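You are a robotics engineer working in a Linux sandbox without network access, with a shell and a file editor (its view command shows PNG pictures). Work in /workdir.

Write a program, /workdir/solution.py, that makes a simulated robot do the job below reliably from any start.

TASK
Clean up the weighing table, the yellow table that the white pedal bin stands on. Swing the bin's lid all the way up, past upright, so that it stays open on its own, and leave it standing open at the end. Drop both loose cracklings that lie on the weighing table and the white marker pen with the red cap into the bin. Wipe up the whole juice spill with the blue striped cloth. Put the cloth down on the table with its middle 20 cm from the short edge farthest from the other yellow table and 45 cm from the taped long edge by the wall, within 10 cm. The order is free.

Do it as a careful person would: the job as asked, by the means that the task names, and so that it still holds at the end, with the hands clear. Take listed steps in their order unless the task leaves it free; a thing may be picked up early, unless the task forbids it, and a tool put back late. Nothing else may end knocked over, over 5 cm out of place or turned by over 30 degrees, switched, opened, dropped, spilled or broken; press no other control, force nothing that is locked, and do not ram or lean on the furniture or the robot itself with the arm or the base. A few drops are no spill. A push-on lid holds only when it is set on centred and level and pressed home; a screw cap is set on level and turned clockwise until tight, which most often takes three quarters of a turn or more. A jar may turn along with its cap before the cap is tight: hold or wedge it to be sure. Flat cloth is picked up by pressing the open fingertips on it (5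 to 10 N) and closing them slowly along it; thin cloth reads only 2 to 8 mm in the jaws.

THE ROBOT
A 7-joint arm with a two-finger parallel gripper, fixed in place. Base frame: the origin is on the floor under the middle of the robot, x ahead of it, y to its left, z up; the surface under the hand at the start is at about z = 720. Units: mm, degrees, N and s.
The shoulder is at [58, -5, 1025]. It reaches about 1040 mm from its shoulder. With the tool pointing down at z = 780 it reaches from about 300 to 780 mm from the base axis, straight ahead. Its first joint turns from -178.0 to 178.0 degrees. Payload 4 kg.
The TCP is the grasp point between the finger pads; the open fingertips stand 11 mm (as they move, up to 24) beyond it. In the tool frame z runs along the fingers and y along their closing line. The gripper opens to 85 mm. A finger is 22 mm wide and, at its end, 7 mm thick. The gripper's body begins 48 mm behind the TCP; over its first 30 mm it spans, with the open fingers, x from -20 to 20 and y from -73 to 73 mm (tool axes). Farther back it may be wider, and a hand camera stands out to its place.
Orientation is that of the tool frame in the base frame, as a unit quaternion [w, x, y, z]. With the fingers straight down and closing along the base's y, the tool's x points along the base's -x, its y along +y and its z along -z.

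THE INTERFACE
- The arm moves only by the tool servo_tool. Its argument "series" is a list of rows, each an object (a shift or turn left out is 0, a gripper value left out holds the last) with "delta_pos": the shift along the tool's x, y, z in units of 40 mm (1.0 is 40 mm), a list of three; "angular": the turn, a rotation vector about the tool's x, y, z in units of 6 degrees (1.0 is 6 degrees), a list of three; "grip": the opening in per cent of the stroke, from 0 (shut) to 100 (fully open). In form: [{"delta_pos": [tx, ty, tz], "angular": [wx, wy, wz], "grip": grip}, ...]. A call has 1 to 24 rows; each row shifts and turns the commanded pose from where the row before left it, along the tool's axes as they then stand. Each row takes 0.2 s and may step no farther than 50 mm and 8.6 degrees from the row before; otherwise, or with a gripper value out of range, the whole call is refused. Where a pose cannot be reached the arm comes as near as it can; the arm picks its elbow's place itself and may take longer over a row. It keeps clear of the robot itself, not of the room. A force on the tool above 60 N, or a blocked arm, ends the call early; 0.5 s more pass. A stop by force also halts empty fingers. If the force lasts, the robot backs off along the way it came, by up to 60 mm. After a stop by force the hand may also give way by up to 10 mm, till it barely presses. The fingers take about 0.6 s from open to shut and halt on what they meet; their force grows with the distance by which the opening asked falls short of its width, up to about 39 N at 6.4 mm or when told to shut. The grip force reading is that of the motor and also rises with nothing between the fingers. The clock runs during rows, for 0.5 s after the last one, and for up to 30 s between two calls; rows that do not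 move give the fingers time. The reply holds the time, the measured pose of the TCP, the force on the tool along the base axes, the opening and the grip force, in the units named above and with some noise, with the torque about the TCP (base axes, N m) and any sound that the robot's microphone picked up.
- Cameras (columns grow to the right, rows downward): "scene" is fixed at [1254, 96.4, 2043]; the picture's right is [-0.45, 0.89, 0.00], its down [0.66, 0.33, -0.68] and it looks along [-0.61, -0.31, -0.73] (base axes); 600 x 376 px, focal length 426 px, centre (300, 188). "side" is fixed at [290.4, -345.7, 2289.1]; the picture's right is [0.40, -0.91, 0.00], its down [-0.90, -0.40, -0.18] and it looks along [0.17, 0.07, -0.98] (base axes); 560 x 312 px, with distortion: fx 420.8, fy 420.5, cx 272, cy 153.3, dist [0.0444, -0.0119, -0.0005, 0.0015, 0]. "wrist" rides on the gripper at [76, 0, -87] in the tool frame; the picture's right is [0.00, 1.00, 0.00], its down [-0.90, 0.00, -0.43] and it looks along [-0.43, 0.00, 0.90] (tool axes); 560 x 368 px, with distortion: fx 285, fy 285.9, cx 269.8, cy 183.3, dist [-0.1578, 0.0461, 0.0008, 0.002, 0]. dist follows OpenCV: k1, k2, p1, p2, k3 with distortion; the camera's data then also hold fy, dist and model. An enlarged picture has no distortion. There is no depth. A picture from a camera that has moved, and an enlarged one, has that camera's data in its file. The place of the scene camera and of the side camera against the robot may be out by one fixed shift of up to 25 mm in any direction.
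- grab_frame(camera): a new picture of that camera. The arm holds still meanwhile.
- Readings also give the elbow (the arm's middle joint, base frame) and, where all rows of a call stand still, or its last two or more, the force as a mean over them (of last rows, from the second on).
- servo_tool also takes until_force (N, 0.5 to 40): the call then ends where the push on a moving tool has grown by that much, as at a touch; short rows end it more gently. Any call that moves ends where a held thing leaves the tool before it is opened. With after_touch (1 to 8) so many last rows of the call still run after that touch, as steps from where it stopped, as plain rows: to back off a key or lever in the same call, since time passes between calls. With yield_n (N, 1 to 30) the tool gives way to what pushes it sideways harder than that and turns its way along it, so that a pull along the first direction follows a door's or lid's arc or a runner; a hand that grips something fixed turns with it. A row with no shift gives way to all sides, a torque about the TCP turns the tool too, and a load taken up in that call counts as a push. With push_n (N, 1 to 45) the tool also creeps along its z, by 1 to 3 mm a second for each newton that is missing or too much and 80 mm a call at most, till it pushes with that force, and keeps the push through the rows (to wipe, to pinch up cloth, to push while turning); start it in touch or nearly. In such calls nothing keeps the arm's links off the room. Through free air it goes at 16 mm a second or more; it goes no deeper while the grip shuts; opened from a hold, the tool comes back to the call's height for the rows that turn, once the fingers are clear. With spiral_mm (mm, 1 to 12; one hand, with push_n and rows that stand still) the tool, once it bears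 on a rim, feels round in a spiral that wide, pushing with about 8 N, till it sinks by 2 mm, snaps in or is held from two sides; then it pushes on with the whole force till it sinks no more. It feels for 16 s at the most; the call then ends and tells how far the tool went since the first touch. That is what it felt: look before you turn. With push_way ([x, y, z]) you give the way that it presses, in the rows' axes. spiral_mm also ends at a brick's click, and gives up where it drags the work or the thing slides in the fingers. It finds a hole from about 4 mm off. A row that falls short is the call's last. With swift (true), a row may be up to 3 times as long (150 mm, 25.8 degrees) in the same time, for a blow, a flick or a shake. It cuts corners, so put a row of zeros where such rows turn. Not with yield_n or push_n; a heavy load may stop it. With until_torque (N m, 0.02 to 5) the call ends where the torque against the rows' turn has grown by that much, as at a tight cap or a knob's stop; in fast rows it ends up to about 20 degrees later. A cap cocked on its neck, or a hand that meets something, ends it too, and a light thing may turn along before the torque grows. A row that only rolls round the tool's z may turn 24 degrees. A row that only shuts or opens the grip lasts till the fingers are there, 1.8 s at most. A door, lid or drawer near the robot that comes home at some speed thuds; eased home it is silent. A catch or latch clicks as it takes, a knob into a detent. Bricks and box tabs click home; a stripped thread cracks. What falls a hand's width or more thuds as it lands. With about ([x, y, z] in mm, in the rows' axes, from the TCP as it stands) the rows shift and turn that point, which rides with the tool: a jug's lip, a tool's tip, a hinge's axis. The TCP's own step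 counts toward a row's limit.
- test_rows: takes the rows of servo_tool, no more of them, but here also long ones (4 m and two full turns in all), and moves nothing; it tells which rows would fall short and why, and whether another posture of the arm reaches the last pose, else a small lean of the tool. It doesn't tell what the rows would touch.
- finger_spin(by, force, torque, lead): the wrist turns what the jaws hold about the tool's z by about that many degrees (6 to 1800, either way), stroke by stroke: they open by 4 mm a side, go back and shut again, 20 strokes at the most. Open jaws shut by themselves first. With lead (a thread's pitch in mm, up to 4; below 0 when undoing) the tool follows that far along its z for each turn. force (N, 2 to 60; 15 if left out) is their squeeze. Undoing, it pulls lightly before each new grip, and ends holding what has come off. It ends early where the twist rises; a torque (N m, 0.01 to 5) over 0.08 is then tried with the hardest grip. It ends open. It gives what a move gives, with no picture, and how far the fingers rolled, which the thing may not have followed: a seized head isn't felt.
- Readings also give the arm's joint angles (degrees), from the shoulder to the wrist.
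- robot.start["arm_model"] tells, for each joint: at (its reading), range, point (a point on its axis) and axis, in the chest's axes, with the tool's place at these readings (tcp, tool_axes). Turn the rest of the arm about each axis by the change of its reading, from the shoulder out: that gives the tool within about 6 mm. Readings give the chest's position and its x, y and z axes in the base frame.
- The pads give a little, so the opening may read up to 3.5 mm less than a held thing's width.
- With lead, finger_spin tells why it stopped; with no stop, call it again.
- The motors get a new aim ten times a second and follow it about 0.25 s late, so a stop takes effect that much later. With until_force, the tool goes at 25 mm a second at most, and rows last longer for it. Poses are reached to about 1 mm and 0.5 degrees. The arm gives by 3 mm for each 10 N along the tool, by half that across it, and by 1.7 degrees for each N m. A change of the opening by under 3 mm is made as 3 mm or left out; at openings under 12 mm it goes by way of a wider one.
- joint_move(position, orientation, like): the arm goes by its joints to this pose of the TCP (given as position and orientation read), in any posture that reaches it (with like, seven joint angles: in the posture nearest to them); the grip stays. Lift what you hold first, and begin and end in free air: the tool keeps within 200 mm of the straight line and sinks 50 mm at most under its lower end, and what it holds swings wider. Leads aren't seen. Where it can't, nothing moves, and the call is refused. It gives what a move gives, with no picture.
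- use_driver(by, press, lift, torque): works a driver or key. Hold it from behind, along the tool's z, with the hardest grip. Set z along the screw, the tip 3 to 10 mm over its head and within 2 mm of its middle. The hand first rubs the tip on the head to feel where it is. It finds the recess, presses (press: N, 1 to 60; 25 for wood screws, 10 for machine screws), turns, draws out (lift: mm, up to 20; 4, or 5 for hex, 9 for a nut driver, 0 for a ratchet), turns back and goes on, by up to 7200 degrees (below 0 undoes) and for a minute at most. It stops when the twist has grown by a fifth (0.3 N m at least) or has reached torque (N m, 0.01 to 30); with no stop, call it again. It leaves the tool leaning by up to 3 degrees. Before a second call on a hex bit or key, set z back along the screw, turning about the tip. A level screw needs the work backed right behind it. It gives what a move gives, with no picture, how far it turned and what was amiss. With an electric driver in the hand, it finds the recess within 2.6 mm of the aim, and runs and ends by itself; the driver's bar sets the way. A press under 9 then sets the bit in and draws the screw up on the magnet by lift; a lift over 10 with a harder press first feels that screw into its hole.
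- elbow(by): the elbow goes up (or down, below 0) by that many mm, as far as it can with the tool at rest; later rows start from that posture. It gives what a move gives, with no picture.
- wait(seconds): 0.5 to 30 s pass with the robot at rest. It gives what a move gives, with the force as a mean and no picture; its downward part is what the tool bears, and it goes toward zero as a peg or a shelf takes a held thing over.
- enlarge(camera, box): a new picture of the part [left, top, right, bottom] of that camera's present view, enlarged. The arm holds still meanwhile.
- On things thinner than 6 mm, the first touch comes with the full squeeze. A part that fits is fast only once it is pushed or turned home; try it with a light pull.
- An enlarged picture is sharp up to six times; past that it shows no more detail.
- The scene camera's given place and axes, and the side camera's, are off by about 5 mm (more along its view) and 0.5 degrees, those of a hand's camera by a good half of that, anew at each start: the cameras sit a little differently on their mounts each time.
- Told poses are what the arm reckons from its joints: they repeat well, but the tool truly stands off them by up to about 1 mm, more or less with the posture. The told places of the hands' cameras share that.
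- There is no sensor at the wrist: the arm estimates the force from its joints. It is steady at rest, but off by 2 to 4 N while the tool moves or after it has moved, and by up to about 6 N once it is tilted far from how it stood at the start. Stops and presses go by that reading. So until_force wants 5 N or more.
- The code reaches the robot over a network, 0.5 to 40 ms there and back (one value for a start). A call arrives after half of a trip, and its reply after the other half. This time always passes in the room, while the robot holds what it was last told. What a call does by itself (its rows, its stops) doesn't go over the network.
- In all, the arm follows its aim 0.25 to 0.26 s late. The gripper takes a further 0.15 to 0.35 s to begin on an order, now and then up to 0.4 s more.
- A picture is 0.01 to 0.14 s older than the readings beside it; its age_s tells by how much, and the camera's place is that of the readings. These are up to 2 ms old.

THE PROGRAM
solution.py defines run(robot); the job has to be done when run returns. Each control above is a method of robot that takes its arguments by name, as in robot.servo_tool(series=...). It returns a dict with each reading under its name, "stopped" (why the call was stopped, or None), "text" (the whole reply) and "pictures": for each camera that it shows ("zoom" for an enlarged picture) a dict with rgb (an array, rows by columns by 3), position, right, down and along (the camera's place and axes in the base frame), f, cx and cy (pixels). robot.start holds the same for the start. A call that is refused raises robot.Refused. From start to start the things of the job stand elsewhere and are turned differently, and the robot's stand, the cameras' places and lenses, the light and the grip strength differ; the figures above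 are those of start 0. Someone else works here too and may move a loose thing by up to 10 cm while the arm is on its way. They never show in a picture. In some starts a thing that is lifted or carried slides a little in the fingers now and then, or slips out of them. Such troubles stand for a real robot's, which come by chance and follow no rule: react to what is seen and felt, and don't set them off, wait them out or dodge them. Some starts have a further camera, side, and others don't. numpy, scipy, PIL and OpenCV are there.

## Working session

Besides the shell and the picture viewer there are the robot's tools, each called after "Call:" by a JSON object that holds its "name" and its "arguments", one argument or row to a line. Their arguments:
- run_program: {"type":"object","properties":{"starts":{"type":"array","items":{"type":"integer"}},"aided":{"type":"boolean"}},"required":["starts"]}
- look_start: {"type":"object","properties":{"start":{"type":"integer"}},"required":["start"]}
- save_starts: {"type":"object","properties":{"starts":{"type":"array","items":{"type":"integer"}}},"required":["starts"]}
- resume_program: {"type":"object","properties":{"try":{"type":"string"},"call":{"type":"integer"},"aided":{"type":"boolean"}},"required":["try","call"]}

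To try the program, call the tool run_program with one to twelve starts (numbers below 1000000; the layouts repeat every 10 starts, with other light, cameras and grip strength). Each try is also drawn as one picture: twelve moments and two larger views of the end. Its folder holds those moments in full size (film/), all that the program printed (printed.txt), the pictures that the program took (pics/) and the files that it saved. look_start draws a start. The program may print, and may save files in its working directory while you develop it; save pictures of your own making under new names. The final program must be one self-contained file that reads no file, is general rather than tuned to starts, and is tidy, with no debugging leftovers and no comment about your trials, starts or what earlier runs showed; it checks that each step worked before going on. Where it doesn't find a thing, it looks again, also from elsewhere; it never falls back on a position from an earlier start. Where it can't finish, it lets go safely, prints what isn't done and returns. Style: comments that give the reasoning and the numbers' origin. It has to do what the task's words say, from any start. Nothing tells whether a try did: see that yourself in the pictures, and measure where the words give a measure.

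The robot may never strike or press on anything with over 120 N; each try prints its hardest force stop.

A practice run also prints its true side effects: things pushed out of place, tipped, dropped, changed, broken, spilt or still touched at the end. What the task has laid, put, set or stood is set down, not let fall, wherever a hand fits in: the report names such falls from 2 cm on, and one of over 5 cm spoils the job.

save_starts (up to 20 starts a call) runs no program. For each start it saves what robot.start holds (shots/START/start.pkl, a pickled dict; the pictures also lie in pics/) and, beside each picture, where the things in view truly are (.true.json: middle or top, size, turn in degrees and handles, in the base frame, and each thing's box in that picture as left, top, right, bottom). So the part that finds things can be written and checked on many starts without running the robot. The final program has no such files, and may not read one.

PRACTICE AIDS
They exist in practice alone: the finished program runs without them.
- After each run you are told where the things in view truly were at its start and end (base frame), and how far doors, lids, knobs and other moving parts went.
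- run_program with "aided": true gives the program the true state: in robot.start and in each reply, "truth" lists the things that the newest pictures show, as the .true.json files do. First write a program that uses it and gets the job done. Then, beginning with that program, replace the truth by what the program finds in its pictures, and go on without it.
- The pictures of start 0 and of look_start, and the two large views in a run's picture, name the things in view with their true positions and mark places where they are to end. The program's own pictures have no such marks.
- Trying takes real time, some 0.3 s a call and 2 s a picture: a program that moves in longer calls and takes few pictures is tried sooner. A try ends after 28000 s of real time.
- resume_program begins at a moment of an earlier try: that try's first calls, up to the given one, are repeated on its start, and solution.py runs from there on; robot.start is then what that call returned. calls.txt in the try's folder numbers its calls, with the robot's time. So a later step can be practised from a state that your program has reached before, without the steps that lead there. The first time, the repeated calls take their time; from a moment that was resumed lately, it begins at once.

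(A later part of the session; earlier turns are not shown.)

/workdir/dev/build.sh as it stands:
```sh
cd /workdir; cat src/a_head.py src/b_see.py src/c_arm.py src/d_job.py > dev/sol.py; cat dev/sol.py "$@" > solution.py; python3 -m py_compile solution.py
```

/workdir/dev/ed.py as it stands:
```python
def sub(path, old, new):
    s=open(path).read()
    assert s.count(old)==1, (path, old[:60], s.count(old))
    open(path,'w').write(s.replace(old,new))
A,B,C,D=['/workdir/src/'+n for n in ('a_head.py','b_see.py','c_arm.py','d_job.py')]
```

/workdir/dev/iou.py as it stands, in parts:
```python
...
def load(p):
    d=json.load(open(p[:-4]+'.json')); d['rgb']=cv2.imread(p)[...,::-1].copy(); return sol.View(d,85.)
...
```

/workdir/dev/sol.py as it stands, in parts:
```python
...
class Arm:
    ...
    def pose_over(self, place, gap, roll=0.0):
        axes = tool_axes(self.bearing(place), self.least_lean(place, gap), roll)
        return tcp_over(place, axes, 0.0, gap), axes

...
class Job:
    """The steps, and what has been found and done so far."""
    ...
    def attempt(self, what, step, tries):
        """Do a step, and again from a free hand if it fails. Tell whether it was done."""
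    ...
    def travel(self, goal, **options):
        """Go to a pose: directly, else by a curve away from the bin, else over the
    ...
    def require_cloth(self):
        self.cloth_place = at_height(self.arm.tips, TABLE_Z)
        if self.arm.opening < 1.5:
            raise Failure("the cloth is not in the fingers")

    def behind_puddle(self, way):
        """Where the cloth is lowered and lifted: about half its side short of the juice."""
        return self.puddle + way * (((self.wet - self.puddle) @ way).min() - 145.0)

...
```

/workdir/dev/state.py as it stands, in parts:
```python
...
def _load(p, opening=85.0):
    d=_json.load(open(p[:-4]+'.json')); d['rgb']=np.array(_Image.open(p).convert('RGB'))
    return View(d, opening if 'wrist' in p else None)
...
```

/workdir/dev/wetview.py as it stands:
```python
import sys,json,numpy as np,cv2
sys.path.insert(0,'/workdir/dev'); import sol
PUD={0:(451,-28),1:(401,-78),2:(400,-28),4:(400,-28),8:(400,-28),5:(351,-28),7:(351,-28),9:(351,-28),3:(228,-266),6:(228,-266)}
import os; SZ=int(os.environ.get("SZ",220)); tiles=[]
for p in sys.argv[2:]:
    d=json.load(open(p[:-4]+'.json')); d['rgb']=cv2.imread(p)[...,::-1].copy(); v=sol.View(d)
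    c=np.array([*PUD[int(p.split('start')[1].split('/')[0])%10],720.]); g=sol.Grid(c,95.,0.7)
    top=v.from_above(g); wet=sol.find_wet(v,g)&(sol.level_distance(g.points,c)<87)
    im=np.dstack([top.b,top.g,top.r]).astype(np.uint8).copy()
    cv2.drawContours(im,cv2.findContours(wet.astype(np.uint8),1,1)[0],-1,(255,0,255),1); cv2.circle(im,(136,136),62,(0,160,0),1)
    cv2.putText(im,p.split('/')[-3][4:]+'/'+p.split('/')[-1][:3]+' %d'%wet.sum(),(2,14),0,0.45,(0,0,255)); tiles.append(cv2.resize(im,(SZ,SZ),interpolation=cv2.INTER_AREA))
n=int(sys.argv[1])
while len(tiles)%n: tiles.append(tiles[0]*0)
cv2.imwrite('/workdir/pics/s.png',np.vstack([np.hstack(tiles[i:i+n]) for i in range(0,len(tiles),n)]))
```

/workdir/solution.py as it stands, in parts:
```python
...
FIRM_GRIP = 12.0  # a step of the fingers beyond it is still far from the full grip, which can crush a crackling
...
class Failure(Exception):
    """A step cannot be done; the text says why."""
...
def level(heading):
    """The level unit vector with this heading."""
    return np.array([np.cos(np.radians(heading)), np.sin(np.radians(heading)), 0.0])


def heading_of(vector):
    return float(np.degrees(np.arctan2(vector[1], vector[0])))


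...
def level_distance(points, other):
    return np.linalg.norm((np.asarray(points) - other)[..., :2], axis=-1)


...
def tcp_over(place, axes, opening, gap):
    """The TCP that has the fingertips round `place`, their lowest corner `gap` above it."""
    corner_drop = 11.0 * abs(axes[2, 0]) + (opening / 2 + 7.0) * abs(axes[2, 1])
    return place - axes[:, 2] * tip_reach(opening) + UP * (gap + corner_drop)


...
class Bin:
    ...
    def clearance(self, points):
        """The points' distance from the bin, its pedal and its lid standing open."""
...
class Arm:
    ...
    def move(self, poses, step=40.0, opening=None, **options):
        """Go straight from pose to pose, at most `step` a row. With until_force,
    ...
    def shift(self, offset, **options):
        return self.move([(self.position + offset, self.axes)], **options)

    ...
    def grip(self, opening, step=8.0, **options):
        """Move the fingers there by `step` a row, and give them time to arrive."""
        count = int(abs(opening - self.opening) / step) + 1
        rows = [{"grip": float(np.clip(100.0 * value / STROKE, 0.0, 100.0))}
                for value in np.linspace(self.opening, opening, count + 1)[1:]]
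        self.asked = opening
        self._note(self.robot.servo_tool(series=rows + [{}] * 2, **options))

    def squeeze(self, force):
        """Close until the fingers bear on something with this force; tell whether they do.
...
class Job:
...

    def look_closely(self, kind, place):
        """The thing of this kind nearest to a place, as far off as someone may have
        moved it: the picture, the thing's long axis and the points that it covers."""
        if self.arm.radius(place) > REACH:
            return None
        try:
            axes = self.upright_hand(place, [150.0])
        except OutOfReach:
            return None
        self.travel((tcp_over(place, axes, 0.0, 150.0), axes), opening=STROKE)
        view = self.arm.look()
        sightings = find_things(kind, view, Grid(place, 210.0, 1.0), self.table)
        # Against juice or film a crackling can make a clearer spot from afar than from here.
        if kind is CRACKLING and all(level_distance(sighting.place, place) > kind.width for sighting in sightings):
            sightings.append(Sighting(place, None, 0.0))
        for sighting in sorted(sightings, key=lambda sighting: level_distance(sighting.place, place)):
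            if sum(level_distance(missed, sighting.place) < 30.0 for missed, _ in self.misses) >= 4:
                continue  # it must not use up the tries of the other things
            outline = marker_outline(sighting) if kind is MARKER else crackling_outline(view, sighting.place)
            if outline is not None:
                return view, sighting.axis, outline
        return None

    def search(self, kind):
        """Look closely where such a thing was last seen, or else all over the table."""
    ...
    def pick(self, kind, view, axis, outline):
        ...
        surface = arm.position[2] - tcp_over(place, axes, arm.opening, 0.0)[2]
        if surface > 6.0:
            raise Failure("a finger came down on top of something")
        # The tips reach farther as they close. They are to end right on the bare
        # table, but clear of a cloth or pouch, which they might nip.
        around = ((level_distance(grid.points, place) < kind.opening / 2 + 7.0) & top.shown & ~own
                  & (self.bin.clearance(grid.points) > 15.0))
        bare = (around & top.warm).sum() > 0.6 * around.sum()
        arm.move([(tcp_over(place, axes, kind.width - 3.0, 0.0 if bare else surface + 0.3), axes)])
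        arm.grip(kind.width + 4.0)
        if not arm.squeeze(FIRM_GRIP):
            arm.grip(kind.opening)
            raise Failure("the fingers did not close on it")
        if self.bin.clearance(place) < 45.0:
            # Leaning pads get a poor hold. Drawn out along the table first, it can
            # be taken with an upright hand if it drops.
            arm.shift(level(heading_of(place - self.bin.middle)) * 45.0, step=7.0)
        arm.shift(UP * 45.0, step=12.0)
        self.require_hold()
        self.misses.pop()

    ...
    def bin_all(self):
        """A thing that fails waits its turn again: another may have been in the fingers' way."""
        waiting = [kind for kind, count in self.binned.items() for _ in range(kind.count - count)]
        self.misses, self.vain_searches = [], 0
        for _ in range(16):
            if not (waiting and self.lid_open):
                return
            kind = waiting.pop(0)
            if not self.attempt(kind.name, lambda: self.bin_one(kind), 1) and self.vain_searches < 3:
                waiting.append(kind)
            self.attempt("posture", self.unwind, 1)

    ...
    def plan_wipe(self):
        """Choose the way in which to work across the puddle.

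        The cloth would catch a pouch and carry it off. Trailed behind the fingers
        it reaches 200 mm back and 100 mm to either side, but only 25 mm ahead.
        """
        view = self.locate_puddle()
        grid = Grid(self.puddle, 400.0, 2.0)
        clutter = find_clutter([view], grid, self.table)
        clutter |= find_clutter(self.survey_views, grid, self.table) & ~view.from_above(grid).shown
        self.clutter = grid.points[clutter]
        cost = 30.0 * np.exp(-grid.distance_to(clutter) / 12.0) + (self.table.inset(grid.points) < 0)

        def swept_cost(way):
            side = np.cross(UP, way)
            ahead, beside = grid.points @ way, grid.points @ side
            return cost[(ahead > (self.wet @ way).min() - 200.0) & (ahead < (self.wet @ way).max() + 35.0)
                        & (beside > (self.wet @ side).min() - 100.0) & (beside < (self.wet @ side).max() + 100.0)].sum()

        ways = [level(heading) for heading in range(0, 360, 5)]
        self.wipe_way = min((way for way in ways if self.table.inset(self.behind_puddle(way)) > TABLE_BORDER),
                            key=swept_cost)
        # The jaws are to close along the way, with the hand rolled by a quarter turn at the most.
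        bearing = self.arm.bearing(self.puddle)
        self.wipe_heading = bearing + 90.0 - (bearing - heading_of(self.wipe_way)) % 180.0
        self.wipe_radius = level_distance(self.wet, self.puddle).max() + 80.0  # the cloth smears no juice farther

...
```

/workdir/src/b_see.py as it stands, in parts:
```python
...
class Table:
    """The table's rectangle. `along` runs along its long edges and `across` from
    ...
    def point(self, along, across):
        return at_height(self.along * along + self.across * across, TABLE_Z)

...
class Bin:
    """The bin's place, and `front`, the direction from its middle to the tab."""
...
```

```bash
cd /workdir && python3 - <<'E'
exec(open('dev/ed.py').read())
sub(D,'''    def look_closely(self, kind, place):''','''    def misses_near(self, place):
        return sum(level_distance(missed, place) < 30.0 for missed, _ in self.misses)

    def look_closely(self, kind, place):''')
sub(D,'''            if sum(level_distance(missed, sighting.place) < 30.0 for missed, _ in self.misses) >= 4:
''','''            if self.misses_near(sighting.place) >= 5:
''')
sub(D,'''        arm.move([(tcp_over(place, axes, kind.width - 3.0, 0.0 if bare else surface + 0.3), axes)])
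        arm.grip(kind.width + 4.0)
        if not arm.squeeze(FIRM_GRIP):
            arm.grip(kind.opening)
            raise Failure("the fingers did not close on it")
        if self.bin.clearance(place) < 45.0:
            # Leaning pads get a poor hold. Drawn out along the table first, it can
            # be taken with an upright hand if it drops.
            arm.shift(level(heading_of(place - self.bin.middle)) * 45.0, step=7.0)
''','''        gap = 0.0 if bare else surface + 0.3
        arm.move([(tcp_over(place, axes, kind.width - 3.0, gap), axes)])
        arm.grip(kind.width + 4.0)
        if not arm.squeeze(FIRM_GRIP):
            arm.grip(kind.opening)
            raise Failure("the fingers did not close on it")
        rise = arm.position[2] - tcp_over(place, axes, arm.opening, max(gap, surface))[2]
        if self.bin.clearance(place) < 45.0:
            # Leaning pads get a poor hold. Drawn out along the table first, it can
            # be taken with an upright hand if it drops.
            arm.shift(level(heading_of(place - self.bin.middle)) * 45.0, step=7.0)
        elif rise > 0.6 and self.misses_near(place) <= 2:
            # The hand gives that much under 2 N: the pads sit on a slope and would
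            # squeeze the thing out. Two other sides of it are worth a try.
            arm.grip(kind.opening)
            raise Failure("the fingers rode up on it, so it was not lifted")
''')
sub(D,'for _ in range(16):','for _ in range(20):')
sub(D,'it reaches 200 mm back and 100 mm to either side, but only 25 mm ahead.','it reaches some 200 mm back and 100 mm to either side, but only 25 mm ahead.')
E
sh dev/build.sh; awk 'length>120' solution.py; python3 -m pyflakes solution.py 2>&1 | head
```

```text
python3.13: No module named pyflakes
```

Call:
{"name": "run_program", "arguments": {
  "starts": [80,81,82,83,84,85,86,87,88,89]
}}

```text
start 80: the program ran to its end; ended at 317 s after 160 calls; force stops 0; side effects: none; picture: runs/055_start80/film.png
truly, at the start (base frame, mm): pedal bin lid middle [599.0, -469.0, 1083.0], turned to -0.0 degrees (shut 0.0, open 94.0); pork crackling middle [391.0, 116.0, 727.0], turned -168.0 degrees; pedal bin middle [600.0, -470.0, 892.0], turned -135.0 degrees; pork crackling middle [374.0, 5.0, 726.0], turned -81.0 degrees; marker pen middle [440.0, 170.0, 729.0], turned -180.0 degrees; dish cloth middle [699.0, -49.0, 721.0], its own corners [[875.0, -185.0, 721.0], [835.0, 116.0, 721.0], [533.0, 81.0, 721.0], [573.0, -219.0, 721.0]], 100% lying open; weighing table top [730.0, -300.0, 720.0], turned 90.0 degrees
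truly, at the end (base frame, mm): pedal bin lid middle [705.0, -575.0, 1194.0], turned to 94.0 degrees (shut 0.0, open 94.0); pork crackling middle [597.0, -561.0, 751.0], turned -98.0 degrees; pedal bin middle [600.0, -470.0, 892.0], turned -135.0 degrees; pork crackling middle [656.0, -454.0, 749.0], turned -79.0 degrees; marker pen middle [605.0, -471.0, 753.0], turned 139.0 degrees; dish cloth middle [572.0, 65.0, 732.0], its own corners [[616.0, 77.0, 721.0], [564.0, 104.0, 721.0], [562.0, 25.0, 740.0], [619.0, 39.0, 729.0]], 18% lying open; weighing table top [730.0, -300.0, 720.0], turned 90.0 degrees
truly, parts that move: pedal bin lid turns from 0 (shut) to 94 (open) degrees: -0 at the start, -0 to 94 on the way, 94 at the end; pedal turns from 0 (shut) to 6 (open) degrees: -0 at the start, -0 to -0 on the way, -0 at the end
crackling: the fingers rode up on it, so it was not lifted
Done.

start 81: the program ran to its end; ended at 290 s after 143 calls; force stops 0; side effects: none; picture: runs/055_start81/film.png
truly, at the start (base frame, mm): pedal bin lid middle [549.0, -519.0, 1083.0], turned to -0.0 degrees (shut 0.0, open 94.0); pork crackling middle [335.0, 42.0, 727.0], turned 73.0 degrees; pedal bin middle [550.0, -520.0, 892.0], turned -135.0 degrees; pork crackling middle [335.0, -190.0, 726.0], turned -45.0 degrees; marker pen middle [390.0, 120.0, 729.0], turned -180.0 degrees; dish cloth middle [649.0, -99.0, 721.0], its own corners [[825.0, -235.0, 721.0], [785.0, 66.0, 721.0], [483.0, 31.0, 721.0], [523.0, -269.0, 721.0]], 100% lying open; weighing table top [680.0, -350.0, 720.0], turned 90.0 degrees
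truly, at the end (base frame, mm): pedal bin lid middle [655.0, -625.0, 1194.0], turned to 94.0 degrees (shut 0.0, open 94.0); pork crackling middle [605.0, -438.0, 751.0], turned -30.0 degrees; pedal bin middle [550.0, -520.0, 892.0], turned -135.0 degrees; pork crackling middle [635.0, -573.0, 750.0], turned -38.0 degrees; marker pen middle [555.0, -524.0, 753.0], turned 133.0 degrees; dish cloth middle [512.0, -16.0, 734.0], its own corners [[558.0, 7.0, 731.0], [600.0, 25.0, 725.0], [467.0, 23.0, 721.0], [495.0, -42.0, 733.0]], 20% lying open; weighing table top [680.0, -350.0, 720.0], turned 90.0 degrees
truly, parts that move: pedal bin lid turns from 0 (shut) to 94 (open) degrees: -0 at the start, -0 to 94 on the way, 94 at the end; pedal turns from 0 (shut) to 6 (open) degrees: -0 at the start, -0 to -0 on the way, -0 at the end
Done.

start 82: the program ran to its end; ended at 339 s after 177 calls; force stops 0; side effects: none; picture: runs/055_start82/film.png
truly, at the start (base frame, mm): pedal bin lid middle [549.0, -469.0, 1083.0], turned to -0.0 degrees (shut 0.0, open 94.0); pork crackling middle [306.0, 132.0, 727.0], turned 3.0 degrees; pedal bin middle [550.0, -470.0, 892.0], turned -135.0 degrees; pork crackling middle [390.0, -109.0, 726.0], turned -170.0 degrees; marker pen middle [390.0, 170.0, 729.0], turned -180.0 degrees; dish cloth middle [649.0, -49.0, 721.0], its own corners [[825.0, -185.0, 721.0], [785.0, 116.0, 721.0], [483.0, 81.0, 721.0], [523.0, -219.0, 721.0]], 100% lying open; weighing table top [680.0, -300.0, 720.0], turned 90.0 degrees
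truly, at the end (base frame, mm): pedal bin lid middle [655.0, -575.0, 1194.0], turned to 94.0 degrees (shut 0.0, open 94.0); pork crackling middle [481.0, -483.0, 751.0], turned -157.0 degrees; pedal bin middle [550.0, -470.0, 892.0], turned -135.0 degrees; pork crackling middle [606.0, -551.0, 749.0], turned 34.0 degrees; marker pen middle [575.0, -512.0, 752.0], turned 104.0 degrees; dish cloth middle [531.0, 44.0, 734.0], its own corners [[554.0, 6.0, 722.0], [561.0, 106.0, 721.0], [487.0, 79.0, 721.0], [526.0, 18.0, 722.0]], 21% lying open; weighing table top [680.0, -300.0, 720.0], turned 90.0 degrees
truly, parts that move: pedal bin lid turns from 0 (shut) to 94 (open) degrees: -0 at the start, -0 to 94 on the way, 94 at the end; pedal turns from 0 (shut) to 6 (open) degrees: -0 at the start, -0 to -0 on the way, -0 at the end
crackling: stopped in row 4: the held thing left the tool; the commanded pose is now the measured one
crackling: stopped in row 5: the held thing left the tool; the commanded pose is now the measured one
Done.

start 83: the program ran to its end; ended at 372 s after 211 calls; force stops 0; side effects: none; picture: runs/055_start83/film.png
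truly, at the start (base frame, mm): pedal bin lid middle [21.0, -685.0, 1083.0], turned to -0.0 degrees (shut 0.0, open 94.0); pork crackling middle [346.0, -46.0, 727.0], turned -20.0 degrees; pedal bin middle [21.0, -686.0, 892.0], turned -180.0 degrees; pork crackling middle [150.0, -229.0, 726.0], turned 61.0 degrees; marker pen middle [361.0, -120.0, 729.0], turned 135.0 degrees; dish cloth middle [389.0, -458.0, 721.0], its own corners [[417.0, -678.0, 721.0], [602.0, -438.0, 721.0], [364.0, -249.0, 721.0], [180.0, -489.0, 721.0]], 100% lying open; weighing table top [233.0, -658.0, 720.0], turned 45.0 degrees
truly, at the end (base frame, mm): pedal bin lid middle [21.0, -834.0, 1194.0], turned to 94.0 degrees (shut 0.0, open 94.0); pork crackling middle [67.0, -760.0, 749.0], turned 91.0 degrees; pedal bin middle [21.0, -686.0, 892.0], turned -180.0 degrees; pork crackling middle [-41.0, -747.0, 749.0], turned -169.0 degrees; marker pen middle [21.0, -698.0, 753.0], turned 87.0 degrees; dish cloth middle [380.0, -306.0, 734.0], its own corners [[412.0, -350.0, 739.0], [427.0, -333.0, 721.0], [381.0, -255.0, 722.0], [341.0, -283.0, 723.0]], 16% lying open; weighing table top [233.0, -658.0, 720.0], turned 45.0 degrees
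truly, parts that move: pedal bin lid turns from 0 (shut) to 94 (open) degrees: -0 at the start, -0 to 94 on the way, 94 at the end; pedal turns from 0 (shut) to 6 (open) degrees: -0 at the start, -0 to -0 on the way, -0 at the end
crackling: stopped in row 3: the held thing left the tool; the commanded pose is now the measured one
crackling: stopped in row 8: the held thing left the tool; the commanded pose is now the measured one
crackling: stopped in row 13: the held thing left the tool; the commanded pose is now the measured one
Done.

start 84: the program ran to its end; ended at 300 s after 145 calls; force stops 0; side effects: none; picture: runs/055_start84/film.png
truly, at the start (base frame, mm): pedal bin lid middle [549.0, -469.0, 1083.0], turned to -0.0 degrees (shut 0.0, open 94.0); pork crackling middle [377.0, 231.0, 727.0], turned -80.0 degrees; pedal bin middle [550.0, -470.0, 892.0], turned -135.0 degrees; pork crackling middle [306.0, -204.0, 726.0], turned 89.0 degrees; marker pen middle [390.0, 170.0, 729.0], turned -180.0 degrees; dish cloth middle [649.0, -49.0, 721.0], its own corners [[825.0, -185.0, 721.0], [785.0, 116.0, 721.0], [483.0, 81.0, 721.0], [523.0, -219.0, 721.0]], 100% lying open; weighing table top [680.0, -300.0, 720.0], turned 90.0 degrees
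truly, at the end (base frame, mm): pedal bin lid middle [655.0, -575.0, 1194.0], turned to 94.0 degrees (shut 0.0, open 94.0); pork crackling middle [547.0, -481.0, 751.0], turned 53.0 degrees; pedal bin middle [550.0, -470.0, 892.0], turned -135.0 degrees; pork crackling middle [540.0, -453.0, 750.0], turned -1.0 degrees; marker pen middle [554.0, -531.0, 752.0], turned 158.0 degrees; dish cloth middle [509.0, 38.0, 734.0], its own corners [[536.0, 76.0, 725.0], [514.0, 97.0, 721.0], [421.0, 76.0, 721.0], [477.0, 41.0, 727.0]], 18% lying open; weighing table top [680.0, -300.0, 720.0], turned 90.0 degrees
truly, parts that move: pedal bin lid turns from 0 (shut) to 94 (open) degrees: -0 at the start, -0 to 94 on the way, 94 at the end; pedal turns from 0 (shut) to 6 (open) degrees: -0 at the start, -0 to -0 on the way, -0 at the end
Done.

start 85: the program ran to its end; ended at 293 s after 142 calls; force stops 0; side effects: none; picture: runs/055_start85/film.png
truly, at the start (base frame, mm): pedal bin lid middle [499.0, -469.0, 1083.0], turned to -0.0 degrees (shut 0.0, open 94.0); pork crackling middle [304.0, 79.0, 727.0], turned 3.0 degrees; pedal bin middle [500.0, -470.0, 892.0], turned -135.0 degrees; pork crackling middle [276.0, -207.0, 726.0], turned -88.0 degrees; marker pen middle [340.0, 170.0, 729.0], turned -180.0 degrees; dish cloth middle [599.0, -49.0, 721.0], its own corners [[775.0, -185.0, 721.0], [735.0, 116.0, 721.0], [433.0, 81.0, 721.0], [473.0, -219.0, 721.0]], 100% lying open; weighing table top [630.0, -300.0, 720.0], turned 90.0 degrees
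truly, at the end (base frame, mm): pedal bin lid middle [605.0, -575.0, 1194.0], turned to 94.0 degrees (shut 0.0, open 94.0); pork crackling middle [540.0, -393.0, 749.0], turned 146.0 degrees; pedal bin middle [500.0, -470.0, 892.0], turned -135.0 degrees; pork crackling middle [413.0, -527.0, 750.0], turned 11.0 degrees; marker pen middle [503.0, -471.0, 753.0], turned 134.0 degrees; dish cloth middle [476.0, 26.0, 733.0], its own corners [[483.0, -20.0, 723.0], [518.0, 86.0, 721.0], [412.0, 30.0, 721.0], [443.0, 20.0, 736.0]], 18% lying open; weighing table top [630.0, -300.0, 720.0], turned 90.0 degrees
truly, parts that move: pedal bin lid turns from 0 (shut) to 94 (open) degrees: -0 at the start, -0 to 94 on the way, 94 at the end; pedal turns from 0 (shut) to 6 (open) degrees: -0 at the start, -0 to -0 on the way, -0 at the end
Done.

start 86: the program ran to its end; ended at 298 s after 145 calls; force stops 0; side effects: none; picture: runs/055_start86/film.png
truly, at the start (base frame, mm): pedal bin lid middle [21.0, -685.0, 1083.0], turned to -0.0 degrees (shut 0.0, open 94.0); pork crackling middle [316.0, -232.0, 727.0], turned -167.0 degrees; pedal bin middle [21.0, -686.0, 892.0], turned -180.0 degrees; pork crackling middle [140.0, -211.0, 726.0], turned -53.0 degrees; marker pen middle [361.0, -120.0, 729.0], turned 135.0 degrees; dish cloth middle [389.0, -458.0, 721.0], its own corners [[417.0, -678.0, 721.0], [602.0, -438.0, 721.0], [364.0, -249.0, 721.0], [180.0, -489.0, 721.0]], 100% lying open; weighing table top [233.0, -658.0, 720.0], turned 45.0 degrees
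truly, at the end (base frame, mm): pedal bin lid middle [21.0, -834.0, 1194.0], turned to 94.0 degrees (shut 0.0, open 94.0); pork crackling middle [-22.0, -716.0, 751.0], turned 126.0 degrees; pedal bin middle [21.0, -686.0, 892.0], turned 180.0 degrees; pork crackling middle [59.0, -591.0, 749.0], turned -76.0 degrees; marker pen middle [24.0, -691.0, 753.0], turned 86.0 degrees; dish cloth middle [395.0, -295.0, 735.0], its own corners [[447.0, -329.0, 734.0], [464.0, -330.0, 721.0], [406.0, -275.0, 721.0], [352.0, -298.0, 730.0]], 15% lying open; weighing table top [233.0, -658.0, 720.0], turned 45.0 degrees
truly, parts that move: pedal bin lid turns from 0 (shut) to 94 (open) degrees: -0 at the start, -0 to 94 on the way, 94 at the end; pedal turns from 0 (shut) to 6 (open) degrees: -0 at the start, -0 to -0 on the way, -0 at the end
Done.

start 87: the program ran to its end; ended at 299 s after 144 calls; force stops 0; side effects: none; picture: runs/055_start87/film.png
truly, at the start (base frame, mm): pedal bin lid middle [499.0, -469.0, 1083.0], turned to -0.0 degrees (shut 0.0, open 94.0); pork crackling middle [353.0, 233.0, 727.0], turned -46.0 degrees; pedal bin middle [500.0, -470.0, 892.0], turned -135.0 degrees; pork crackling middle [275.0, -283.0, 726.0], turned -110.0 degrees; marker pen middle [340.0, 170.0, 729.0], turned -180.0 degrees; dish cloth middle [599.0, -49.0, 721.0], its own corners [[775.0, -185.0, 721.0], [735.0, 116.0, 721.0], [433.0, 81.0, 721.0], [473.0, -219.0, 721.0]], 100% lying open; weighing table top [630.0, -300.0, 720.0], turned 90.0 degrees
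truly, at the end (base frame, mm): pedal bin lid middle [605.0, -575.0, 1194.0], turned to 94.0 degrees (shut 0.0, open 94.0); pork crackling middle [597.0, -488.0, 749.0], turned 39.0 degrees; pedal bin middle [500.0, -470.0, 892.0], turned -135.0 degrees; pork crackling middle [601.0, -457.0, 749.0], turned -48.0 degrees; marker pen middle [496.0, -481.0, 754.0], turned 128.0 degrees; dish cloth middle [468.0, 76.0, 734.0], its own corners [[464.0, 56.0, 728.0], [501.0, 128.0, 721.0], [445.0, 95.0, 721.0], [402.0, 86.0, 728.0]], 18% lying open; weighing table top [630.0, -300.0, 720.0], turned 90.0 degrees
truly, parts that move: pedal bin lid turns from 0 (shut) to 94 (open) degrees: -0 at the start, -0 to 94 on the way, 94 at the end; pedal turns from 0 (shut) to 6 (open) degrees: -0 at the start, -0 to -0 on the way, -0 at the end
Done.

start 88: the program ran to its end; ended at 292 s after 143 calls; force stops 0; side effects: none; picture: runs/055_start88/film.png
truly, at the start (base frame, mm): pedal bin lid middle [549.0, -469.0, 1083.0], turned to -0.0 degrees (shut 0.0, open 94.0); pork crackling middle [470.0, 224.0, 727.0], turned -79.0 degrees; pedal bin middle [550.0, -470.0, 892.0], turned -135.0 degrees; pork crackling middle [416.0, 81.0, 726.0], turned -70.0 degrees; marker pen middle [390.0, 170.0, 729.0], turned -180.0 degrees; dish cloth middle [649.0, -49.0, 721.0], its own corners [[825.0, -185.0, 721.0], [785.0, 116.0, 721.0], [483.0, 81.0, 721.0], [523.0, -219.0, 721.0]], 100% lying open; weighing table top [680.0, -300.0, 720.0], turned 90.0 degrees
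truly, at the end (base frame, mm): pedal bin lid middle [655.0, -575.0, 1194.0], turned to 94.0 degrees (shut 0.0, open 94.0); pork crackling middle [483.0, -460.0, 749.0], turned 52.0 degrees; pedal bin middle [550.0, -470.0, 892.0], turned -135.0 degrees; pork crackling middle [456.0, -465.0, 749.0], turned -133.0 degrees; marker pen middle [554.0, -473.0, 753.0], turned 136.0 degrees; dish cloth middle [522.0, 28.0, 733.0], its own corners [[604.0, 63.0, 721.0], [566.0, 70.0, 721.0], [443.0, 66.0, 727.0], [489.0, 13.0, 728.0]], 17% lying open; weighing table top [680.0, -300.0, 720.0], turned 90.0 degrees
truly, parts that move: pedal bin lid turns from 0 (shut) to 94 (open) degrees: -0 at the start, -0 to 94 on the way, 94 at the end; pedal turns from 0 (shut) to 6 (open) degrees: -0 at the start, -0 to -0 on the way, -0 at the end
Done.

start 89: the program ran to its end; ended at 293 s after 144 calls; force stops 0; side effects: none; picture: runs/055_start89/film.png
truly, at the start (base frame, mm): pedal bin lid middle [499.0, -469.0, 1083.0], turned to -0.0 degrees (shut 0.0, open 94.0); pork crackling middle [285.0, -117.0, 727.0], turned 162.0 degrees; pedal bin middle [500.0, -470.0, 892.0], turned -135.0 degrees; pork crackling middle [275.0, -186.0, 726.0], turned 142.0 degrees; marker pen middle [340.0, 170.0, 729.0], turned -180.0 degrees; dish cloth middle [599.0, -49.0, 721.0], its own corners [[775.0, -185.0, 721.0], [735.0, 116.0, 721.0], [433.0, 81.0, 721.0], [473.0, -219.0, 721.0]], 100% lying open; weighing table top [630.0, -300.0, 720.0], turned 90.0 degrees
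truly, at the end (base frame, mm): pedal bin lid middle [605.0, -575.0, 1194.0], turned to 94.0 degrees (shut 0.0, open 94.0); pork crackling middle [504.0, -532.0, 751.0], turned 169.0 degrees; pedal bin middle [500.0, -470.0, 892.0], turned -135.0 degrees; pork crackling middle [574.0, -418.0, 749.0], turned -103.0 degrees; marker pen middle [504.0, -472.0, 753.0], turned 133.0 degrees; dish cloth middle [475.0, 38.0, 734.0], its own corners [[514.0, 75.0, 724.0], [541.0, 81.0, 723.0], [441.0, 97.0, 721.0], [447.0, 11.0, 723.0]], 21% lying open; weighing table top [630.0, -300.0, 720.0], turned 90.0 degrees
truly, parts that move: pedal bin lid turns from 0 (shut) to 94 (open) degrees: -0 at the start, -0 to 94 on the way, 94 at the end; pedal turns from 0 (shut) to 6 (open) degrees: -0 at the start, -0 to -0 on the way, -0 at the end
Done.
```

```bash
cd /workdir && cp solution.py dev/sol_055.py; for d in runs/055_start8*; do echo -n "$(ls $d/pics/*zoom.png | wc -l) "; done; L=""; for k in '1p' '$p'; do for d in runs/055_start8*; do L="$L $(ls $d/pics/*zoom.png | sed -n $k)"; done; done; python3 dev/wetview.py 10 $L
```

```text
3 3 3 3 3 3 3 3 3 3 
```

View /workdir/pics/s.png

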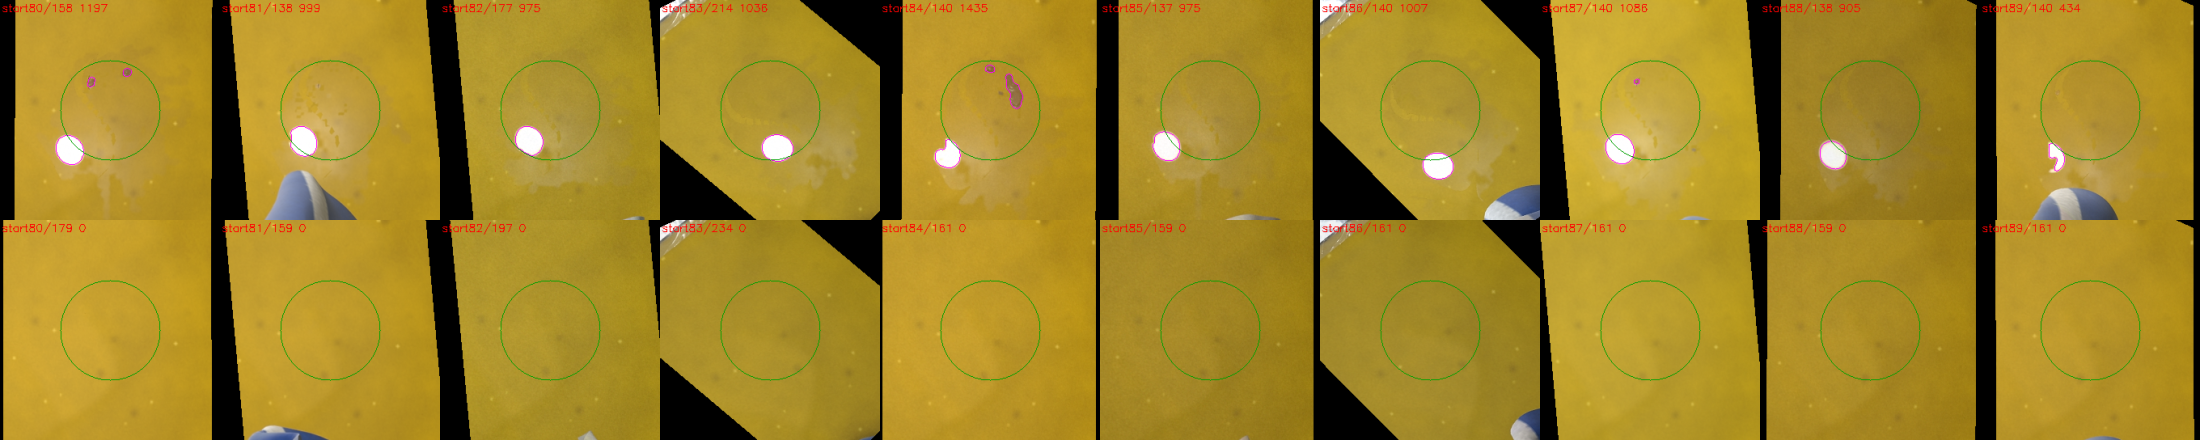

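View /workdir/runs/055_start83/film.png

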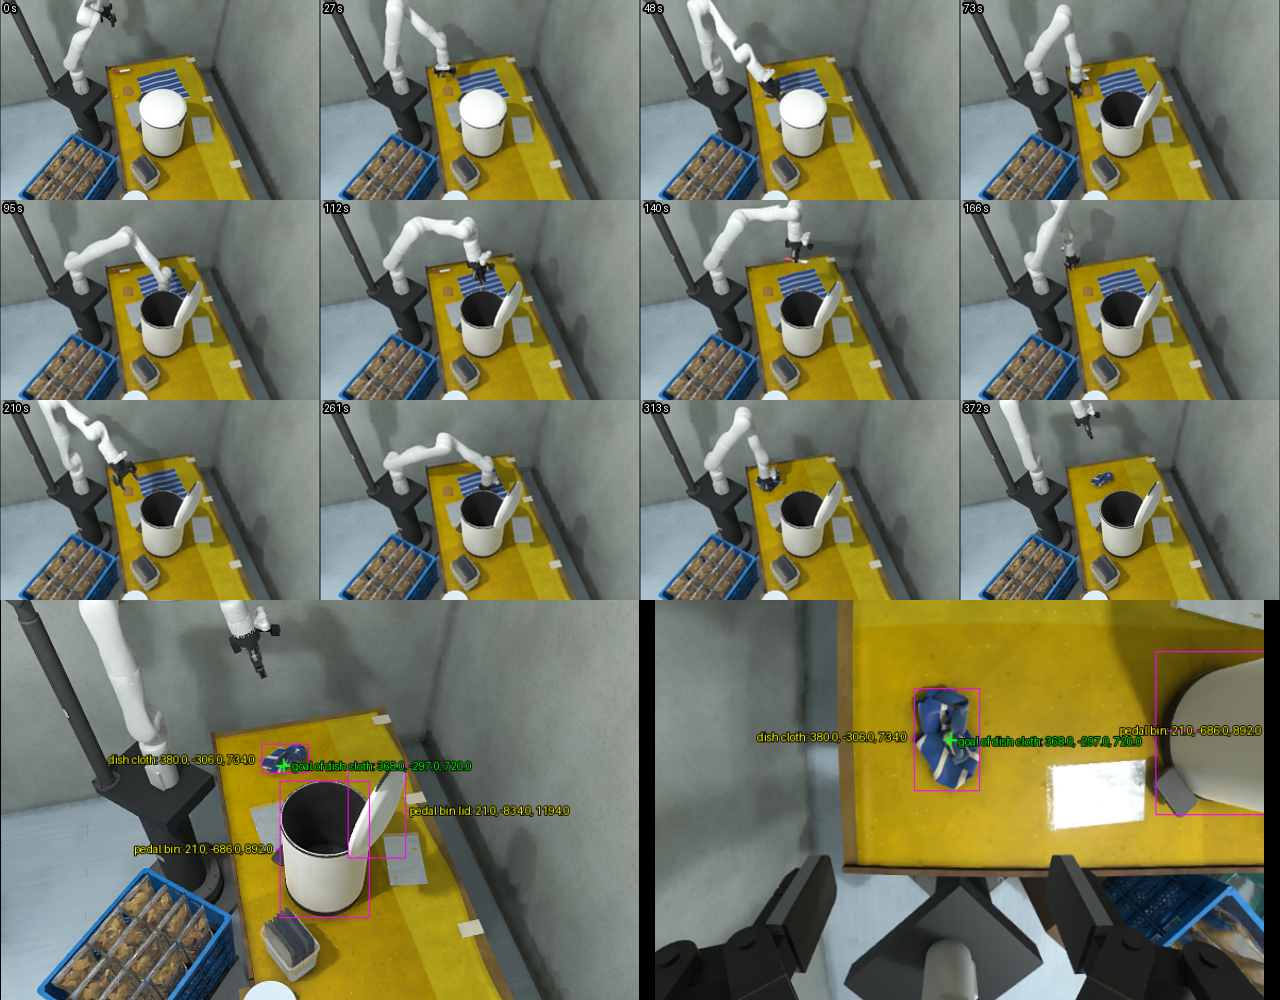

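```bash
cd /workdir && cat > dev/e20.py <<'E'

np.set_printoptions(precision=0, suppress=True, linewidth=200)
PUD={0:(451,-28),1:(401,-78),2:(400,-28),4:(400,-28),8:(400,-28),5:(351,-28),7:(351,-28),9:(351,-28),3:(228,-266),6:(228,-266)}
BINS={0:(600,-470,135),1:(550,-520,135),2:(550,-470,135),4:(550,-470,135),8:(550,-470,135),5:(500,-470,135),7:(500,-470,135),9:(500,-470,135),3:(21,-686,90),6:(21,-686,90)}
def run(robot):
    n,mode=min(_json.load(open('/workdir/dev/e20.json')),key=lambda r:abs(r[2]-robot.start['time']))[:2]
    robot.start.setdefault('pictures',{})['wrist']=robot.grab_frame(camera='wrist')['pictures']['wrist']
    job=Job(robot); arm=job.arm
    pics=sorted(_glob.glob('/workdir/runs/055_start%d/pics/*.png'%n))
    job.survey_views=[_load(p) for p in [p for p in pics if 'wrist' in p][2:8]]
    job.table=Table(job.survey_views+[_load(p) for p in pics if '000_s' in p])
    b=BINS[n%10]; job.bin=Bin(np.array([b[0],b[1],720.]),level(b[2])); job.lid_open=True
    job.puddle=np.array([*PUD[n%10],720.]); job.cloth_place=job.puddle+job.table.across*250
    job.goal=job.table.point(job.table.ends[1]-200,job.table.sides[1]-450)
    count=[0]
    def drop():
        count[0]+=1
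        if count[0]==1: arm.grip(30.,step=30.); arm.grip(0.,step=30.); job.require_cloth()
    wo,tr=job.wipe_once,job.travel
    def wipe_once():
        if mode=='lift': drop()
        if mode=='behind' and not count[0]:
            behind=job.behind_puddle(job.wipe_way); job.travel(arm.pose_over(behind,job.cloth_hang),step=22.); drop()
        wo(); print('pass, w',arm.opening)
        if mode=='after': drop()
    job.wipe_once=wipe_once
    print(job.attempt('wiping',job.wipe,6), job.attempt('cloth',job.put_cloth_down,4))
E
python3 - <<'E'
import glob,json
out=[]
for n,mode in ((81,'behind'),(85,'after'),(86,'lift')):
    f=f'/workdir/runs/055_start{n}'
    L=[l.split() for l in open(f+'/calls.txt') if l[0].isdigit()]
    z=[i for i,l in enumerate(L) if l[3]=='enlarge'][0]
    g=[i for i in range(z) if L[i][3]=='grab_frame'][-4]
    print(n,L[g]); out.append((n,mode,float(L[g][1])))
json.dump(out,open('/workdir/dev/e20.json','w'))
E
sh dev/build.sh dev/state.py dev/e20.py
```

```text
81 ['95', '168.8', 's', 'grab_frame']
85 ['94', '170.8', 's', 'grab_frame']
86 ['97', '169.9', 's', 'grab_frame']
```

Call:
{"name": "resume_program", "arguments": {
  "try": "055_start81",
  "call": 95
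}}

```text
start 81: the program ran to its end; ended at 304 s after 57 calls; force stops 0; side effects: none; picture: runs/056_start81/film.png
truly, at the start (base frame, mm): pedal bin lid middle [549.0, -519.0, 1083.0], turned to -0.0 degrees (shut 0.0, open 94.0); pork crackling middle [335.0, 42.0, 727.0], turned 73.0 degrees; pedal bin middle [550.0, -520.0, 892.0], turned -135.0 degrees; pork crackling middle [335.0, -190.0, 726.0], turned -45.0 degrees; marker pen middle [390.0, 120.0, 729.0], turned -180.0 degrees; dish cloth middle [649.0, -99.0, 721.0], its own corners [[825.0, -235.0, 721.0], [785.0, 66.0, 721.0], [483.0, 31.0, 721.0], [523.0, -269.0, 721.0]], 100% lying open; weighing table top [680.0, -350.0, 720.0], turned 90.0 degrees
truly, at the end (base frame, mm): pedal bin lid middle [655.0, -625.0, 1194.0], turned to 94.0 degrees (shut 0.0, open 94.0); pork crackling middle [605.0, -438.0, 751.0], turned -30.0 degrees; pedal bin middle [550.0, -520.0, 892.0], turned -135.0 degrees; pork crackling middle [635.0, -573.0, 750.0], turned -38.0 degrees; marker pen middle [555.0, -524.0, 753.0], turned 133.0 degrees; dish cloth middle [522.0, 4.0, 739.0], its own corners [[526.0, 3.0, 721.0], [503.0, 33.0, 726.0], [458.0, 85.0, 721.0], [513.0, -6.0, 737.0]], 21% lying open; weighing table top [680.0, -350.0, 720.0], turned 90.0 degrees
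truly, parts that move: pedal bin lid turns from 0 (shut) to 94 (open) degrees: -0 at the start, -0 to 94 on the way, 94 at the end; pedal turns from 0 (shut) to 6 (open) degrees: -0 at the start, -0 to -0 on the way, -0 at the end
wiping: the cloth is not in the fingers
pass, w 4.8
pass, w 4.8
pass, w 4.8
True True
```

Call:
{"name": "resume_program", "arguments": {
  "try": "055_start85",
  "call": 94
}}

```text
start 85: the program ran to its end; ended at 305 s after 54 calls; force stops 0; side effects: none; picture: runs/057_start85/film.png
truly, at the start (base frame, mm): pedal bin lid middle [499.0, -469.0, 1083.0], turned to -0.0 degrees (shut 0.0, open 94.0); pork crackling middle [304.0, 79.0, 727.0], turned 3.0 degrees; pedal bin middle [500.0, -470.0, 892.0], turned -135.0 degrees; pork crackling middle [276.0, -207.0, 726.0], turned -88.0 degrees; marker pen middle [340.0, 170.0, 729.0], turned -180.0 degrees; dish cloth middle [599.0, -49.0, 721.0], its own corners [[775.0, -185.0, 721.0], [735.0, 116.0, 721.0], [433.0, 81.0, 721.0], [473.0, -219.0, 721.0]], 100% lying open; weighing table top [630.0, -300.0, 720.0], turned 90.0 degrees
truly, at the end (base frame, mm): pedal bin lid middle [605.0, -575.0, 1194.0], turned to 94.0 degrees (shut 0.0, open 94.0); pork crackling middle [540.0, -393.0, 749.0], turned 146.0 degrees; pedal bin middle [500.0, -470.0, 892.0], turned -135.0 degrees; pork crackling middle [413.0, -527.0, 750.0], turned 11.0 degrees; marker pen middle [503.0, -471.0, 753.0], turned 134.0 degrees; dish cloth middle [484.0, 38.0, 741.0], its own corners [[568.0, 31.0, 729.0], [494.0, 27.0, 727.0], [417.0, 0.0, 728.0], [450.0, 94.0, 722.0]], 13% lying open; weighing table top [630.0, -300.0, 720.0], turned 90.0 degrees
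truly, parts that move: pedal bin lid turns from 0 (shut) to 94 (open) degrees: -0 at the start, -0 to 94 on the way, 94 at the end; pedal turns from 0 (shut) to 6 (open) degrees: -0 at the start, -0 to -0 on the way, -0 at the end
pass, w 2.8
wiping: the cloth is not in the fingers
pass, w 7.2
pass, w 7.2
True True
```

Call:
{"name": "resume_program", "arguments": {
  "try": "055_start86",
  "call": 97
}}

```text
start 86: the program ran to its end; ended at 310 s after 56 calls; force stops 0; side effects: none; picture: runs/058_start86/film.png
truly, at the start (base frame, mm): pedal bin lid middle [21.0, -685.0, 1083.0], turned to -0.0 degrees (shut 0.0, open 94.0); pork crackling middle [316.0, -232.0, 727.0], turned -167.0 degrees; pedal bin middle [21.0, -686.0, 892.0], turned -180.0 degrees; pork crackling middle [140.0, -211.0, 726.0], turned -53.0 degrees; marker pen middle [361.0, -120.0, 729.0], turned 135.0 degrees; dish cloth middle [389.0, -458.0, 721.0], its own corners [[417.0, -678.0, 721.0], [602.0, -438.0, 721.0], [364.0, -249.0, 721.0], [180.0, -489.0, 721.0]], 100% lying open; weighing table top [233.0, -658.0, 720.0], turned 45.0 degrees
truly, at the end (base frame, mm): pedal bin lid middle [21.0, -834.0, 1194.0], turned to 94.0 degrees (shut 0.0, open 94.0); pork crackling middle [-22.0, -716.0, 751.0], turned 126.0 degrees; pedal bin middle [21.0, -686.0, 892.0], turned 180.0 degrees; pork crackling middle [59.0, -591.0, 749.0], turned -76.0 degrees; marker pen middle [24.0, -691.0, 753.0], turned 86.0 degrees; dish cloth middle [365.0, -286.0, 740.0], its own corners [[370.0, -286.0, 726.0], [405.0, -328.0, 730.0], [356.0, -247.0, 721.0], [373.0, -264.0, 728.0]], 16% lying open; weighing table top [233.0, -658.0, 720.0], turned 45.0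 degrees
truly, parts that move: pedal bin lid turns from 0 (shut) to 94 (open) degrees: -0 at the start, -0 to 94 on the way, 94 at the end; pedal turns from 0 (shut) to 6 (open) degrees: -0 at the start, -0 to -0 on the way, -0 at the end
wiping: the cloth is not in the fingers
pass, w 7.6
pass, w 7.6
pass, w 7.1
True True
```

```bash
cd /workdir && sh dev/build.sh; cmp solution.py dev/sol_055.py && echo same; L=""; for d in runs/05[678]_start8*; do L="$L $(ls $d/pics/*zoom.png | tail -3)"; done; python3 dev/wetview.py 9 $L
python3 - <<'E'
import ast,re
src=open('/workdir/solution.py').read(); t=ast.parse(src)
names=[n.name for n in ast.walk(t) if isinstance(n,(ast.FunctionDef,ast.ClassDef))]+[x.id for n in t.body if isinstance(n,ast.Assign) for x in n.targets]
print('unused:',[n for n in names if len(re.findall(r'\b'+n+r'\b',src))<2])
print([l for l in src.splitlines() if re.search(r'truth|open\(|trial|debug|earlier|TODO',l)])
E
```

```text
same
unused: []
['    def stands_open(self, view):', 'def lies_open(cloth, grid):', '        self.lid_open = self.bin.stands_open(arm.look())', '        if (now & before).sum() < (0.85 if lies_open(cloth, grid) else 0.65) * (now | before).sum():', '        flat = lies_open(cloth, grid)']
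```

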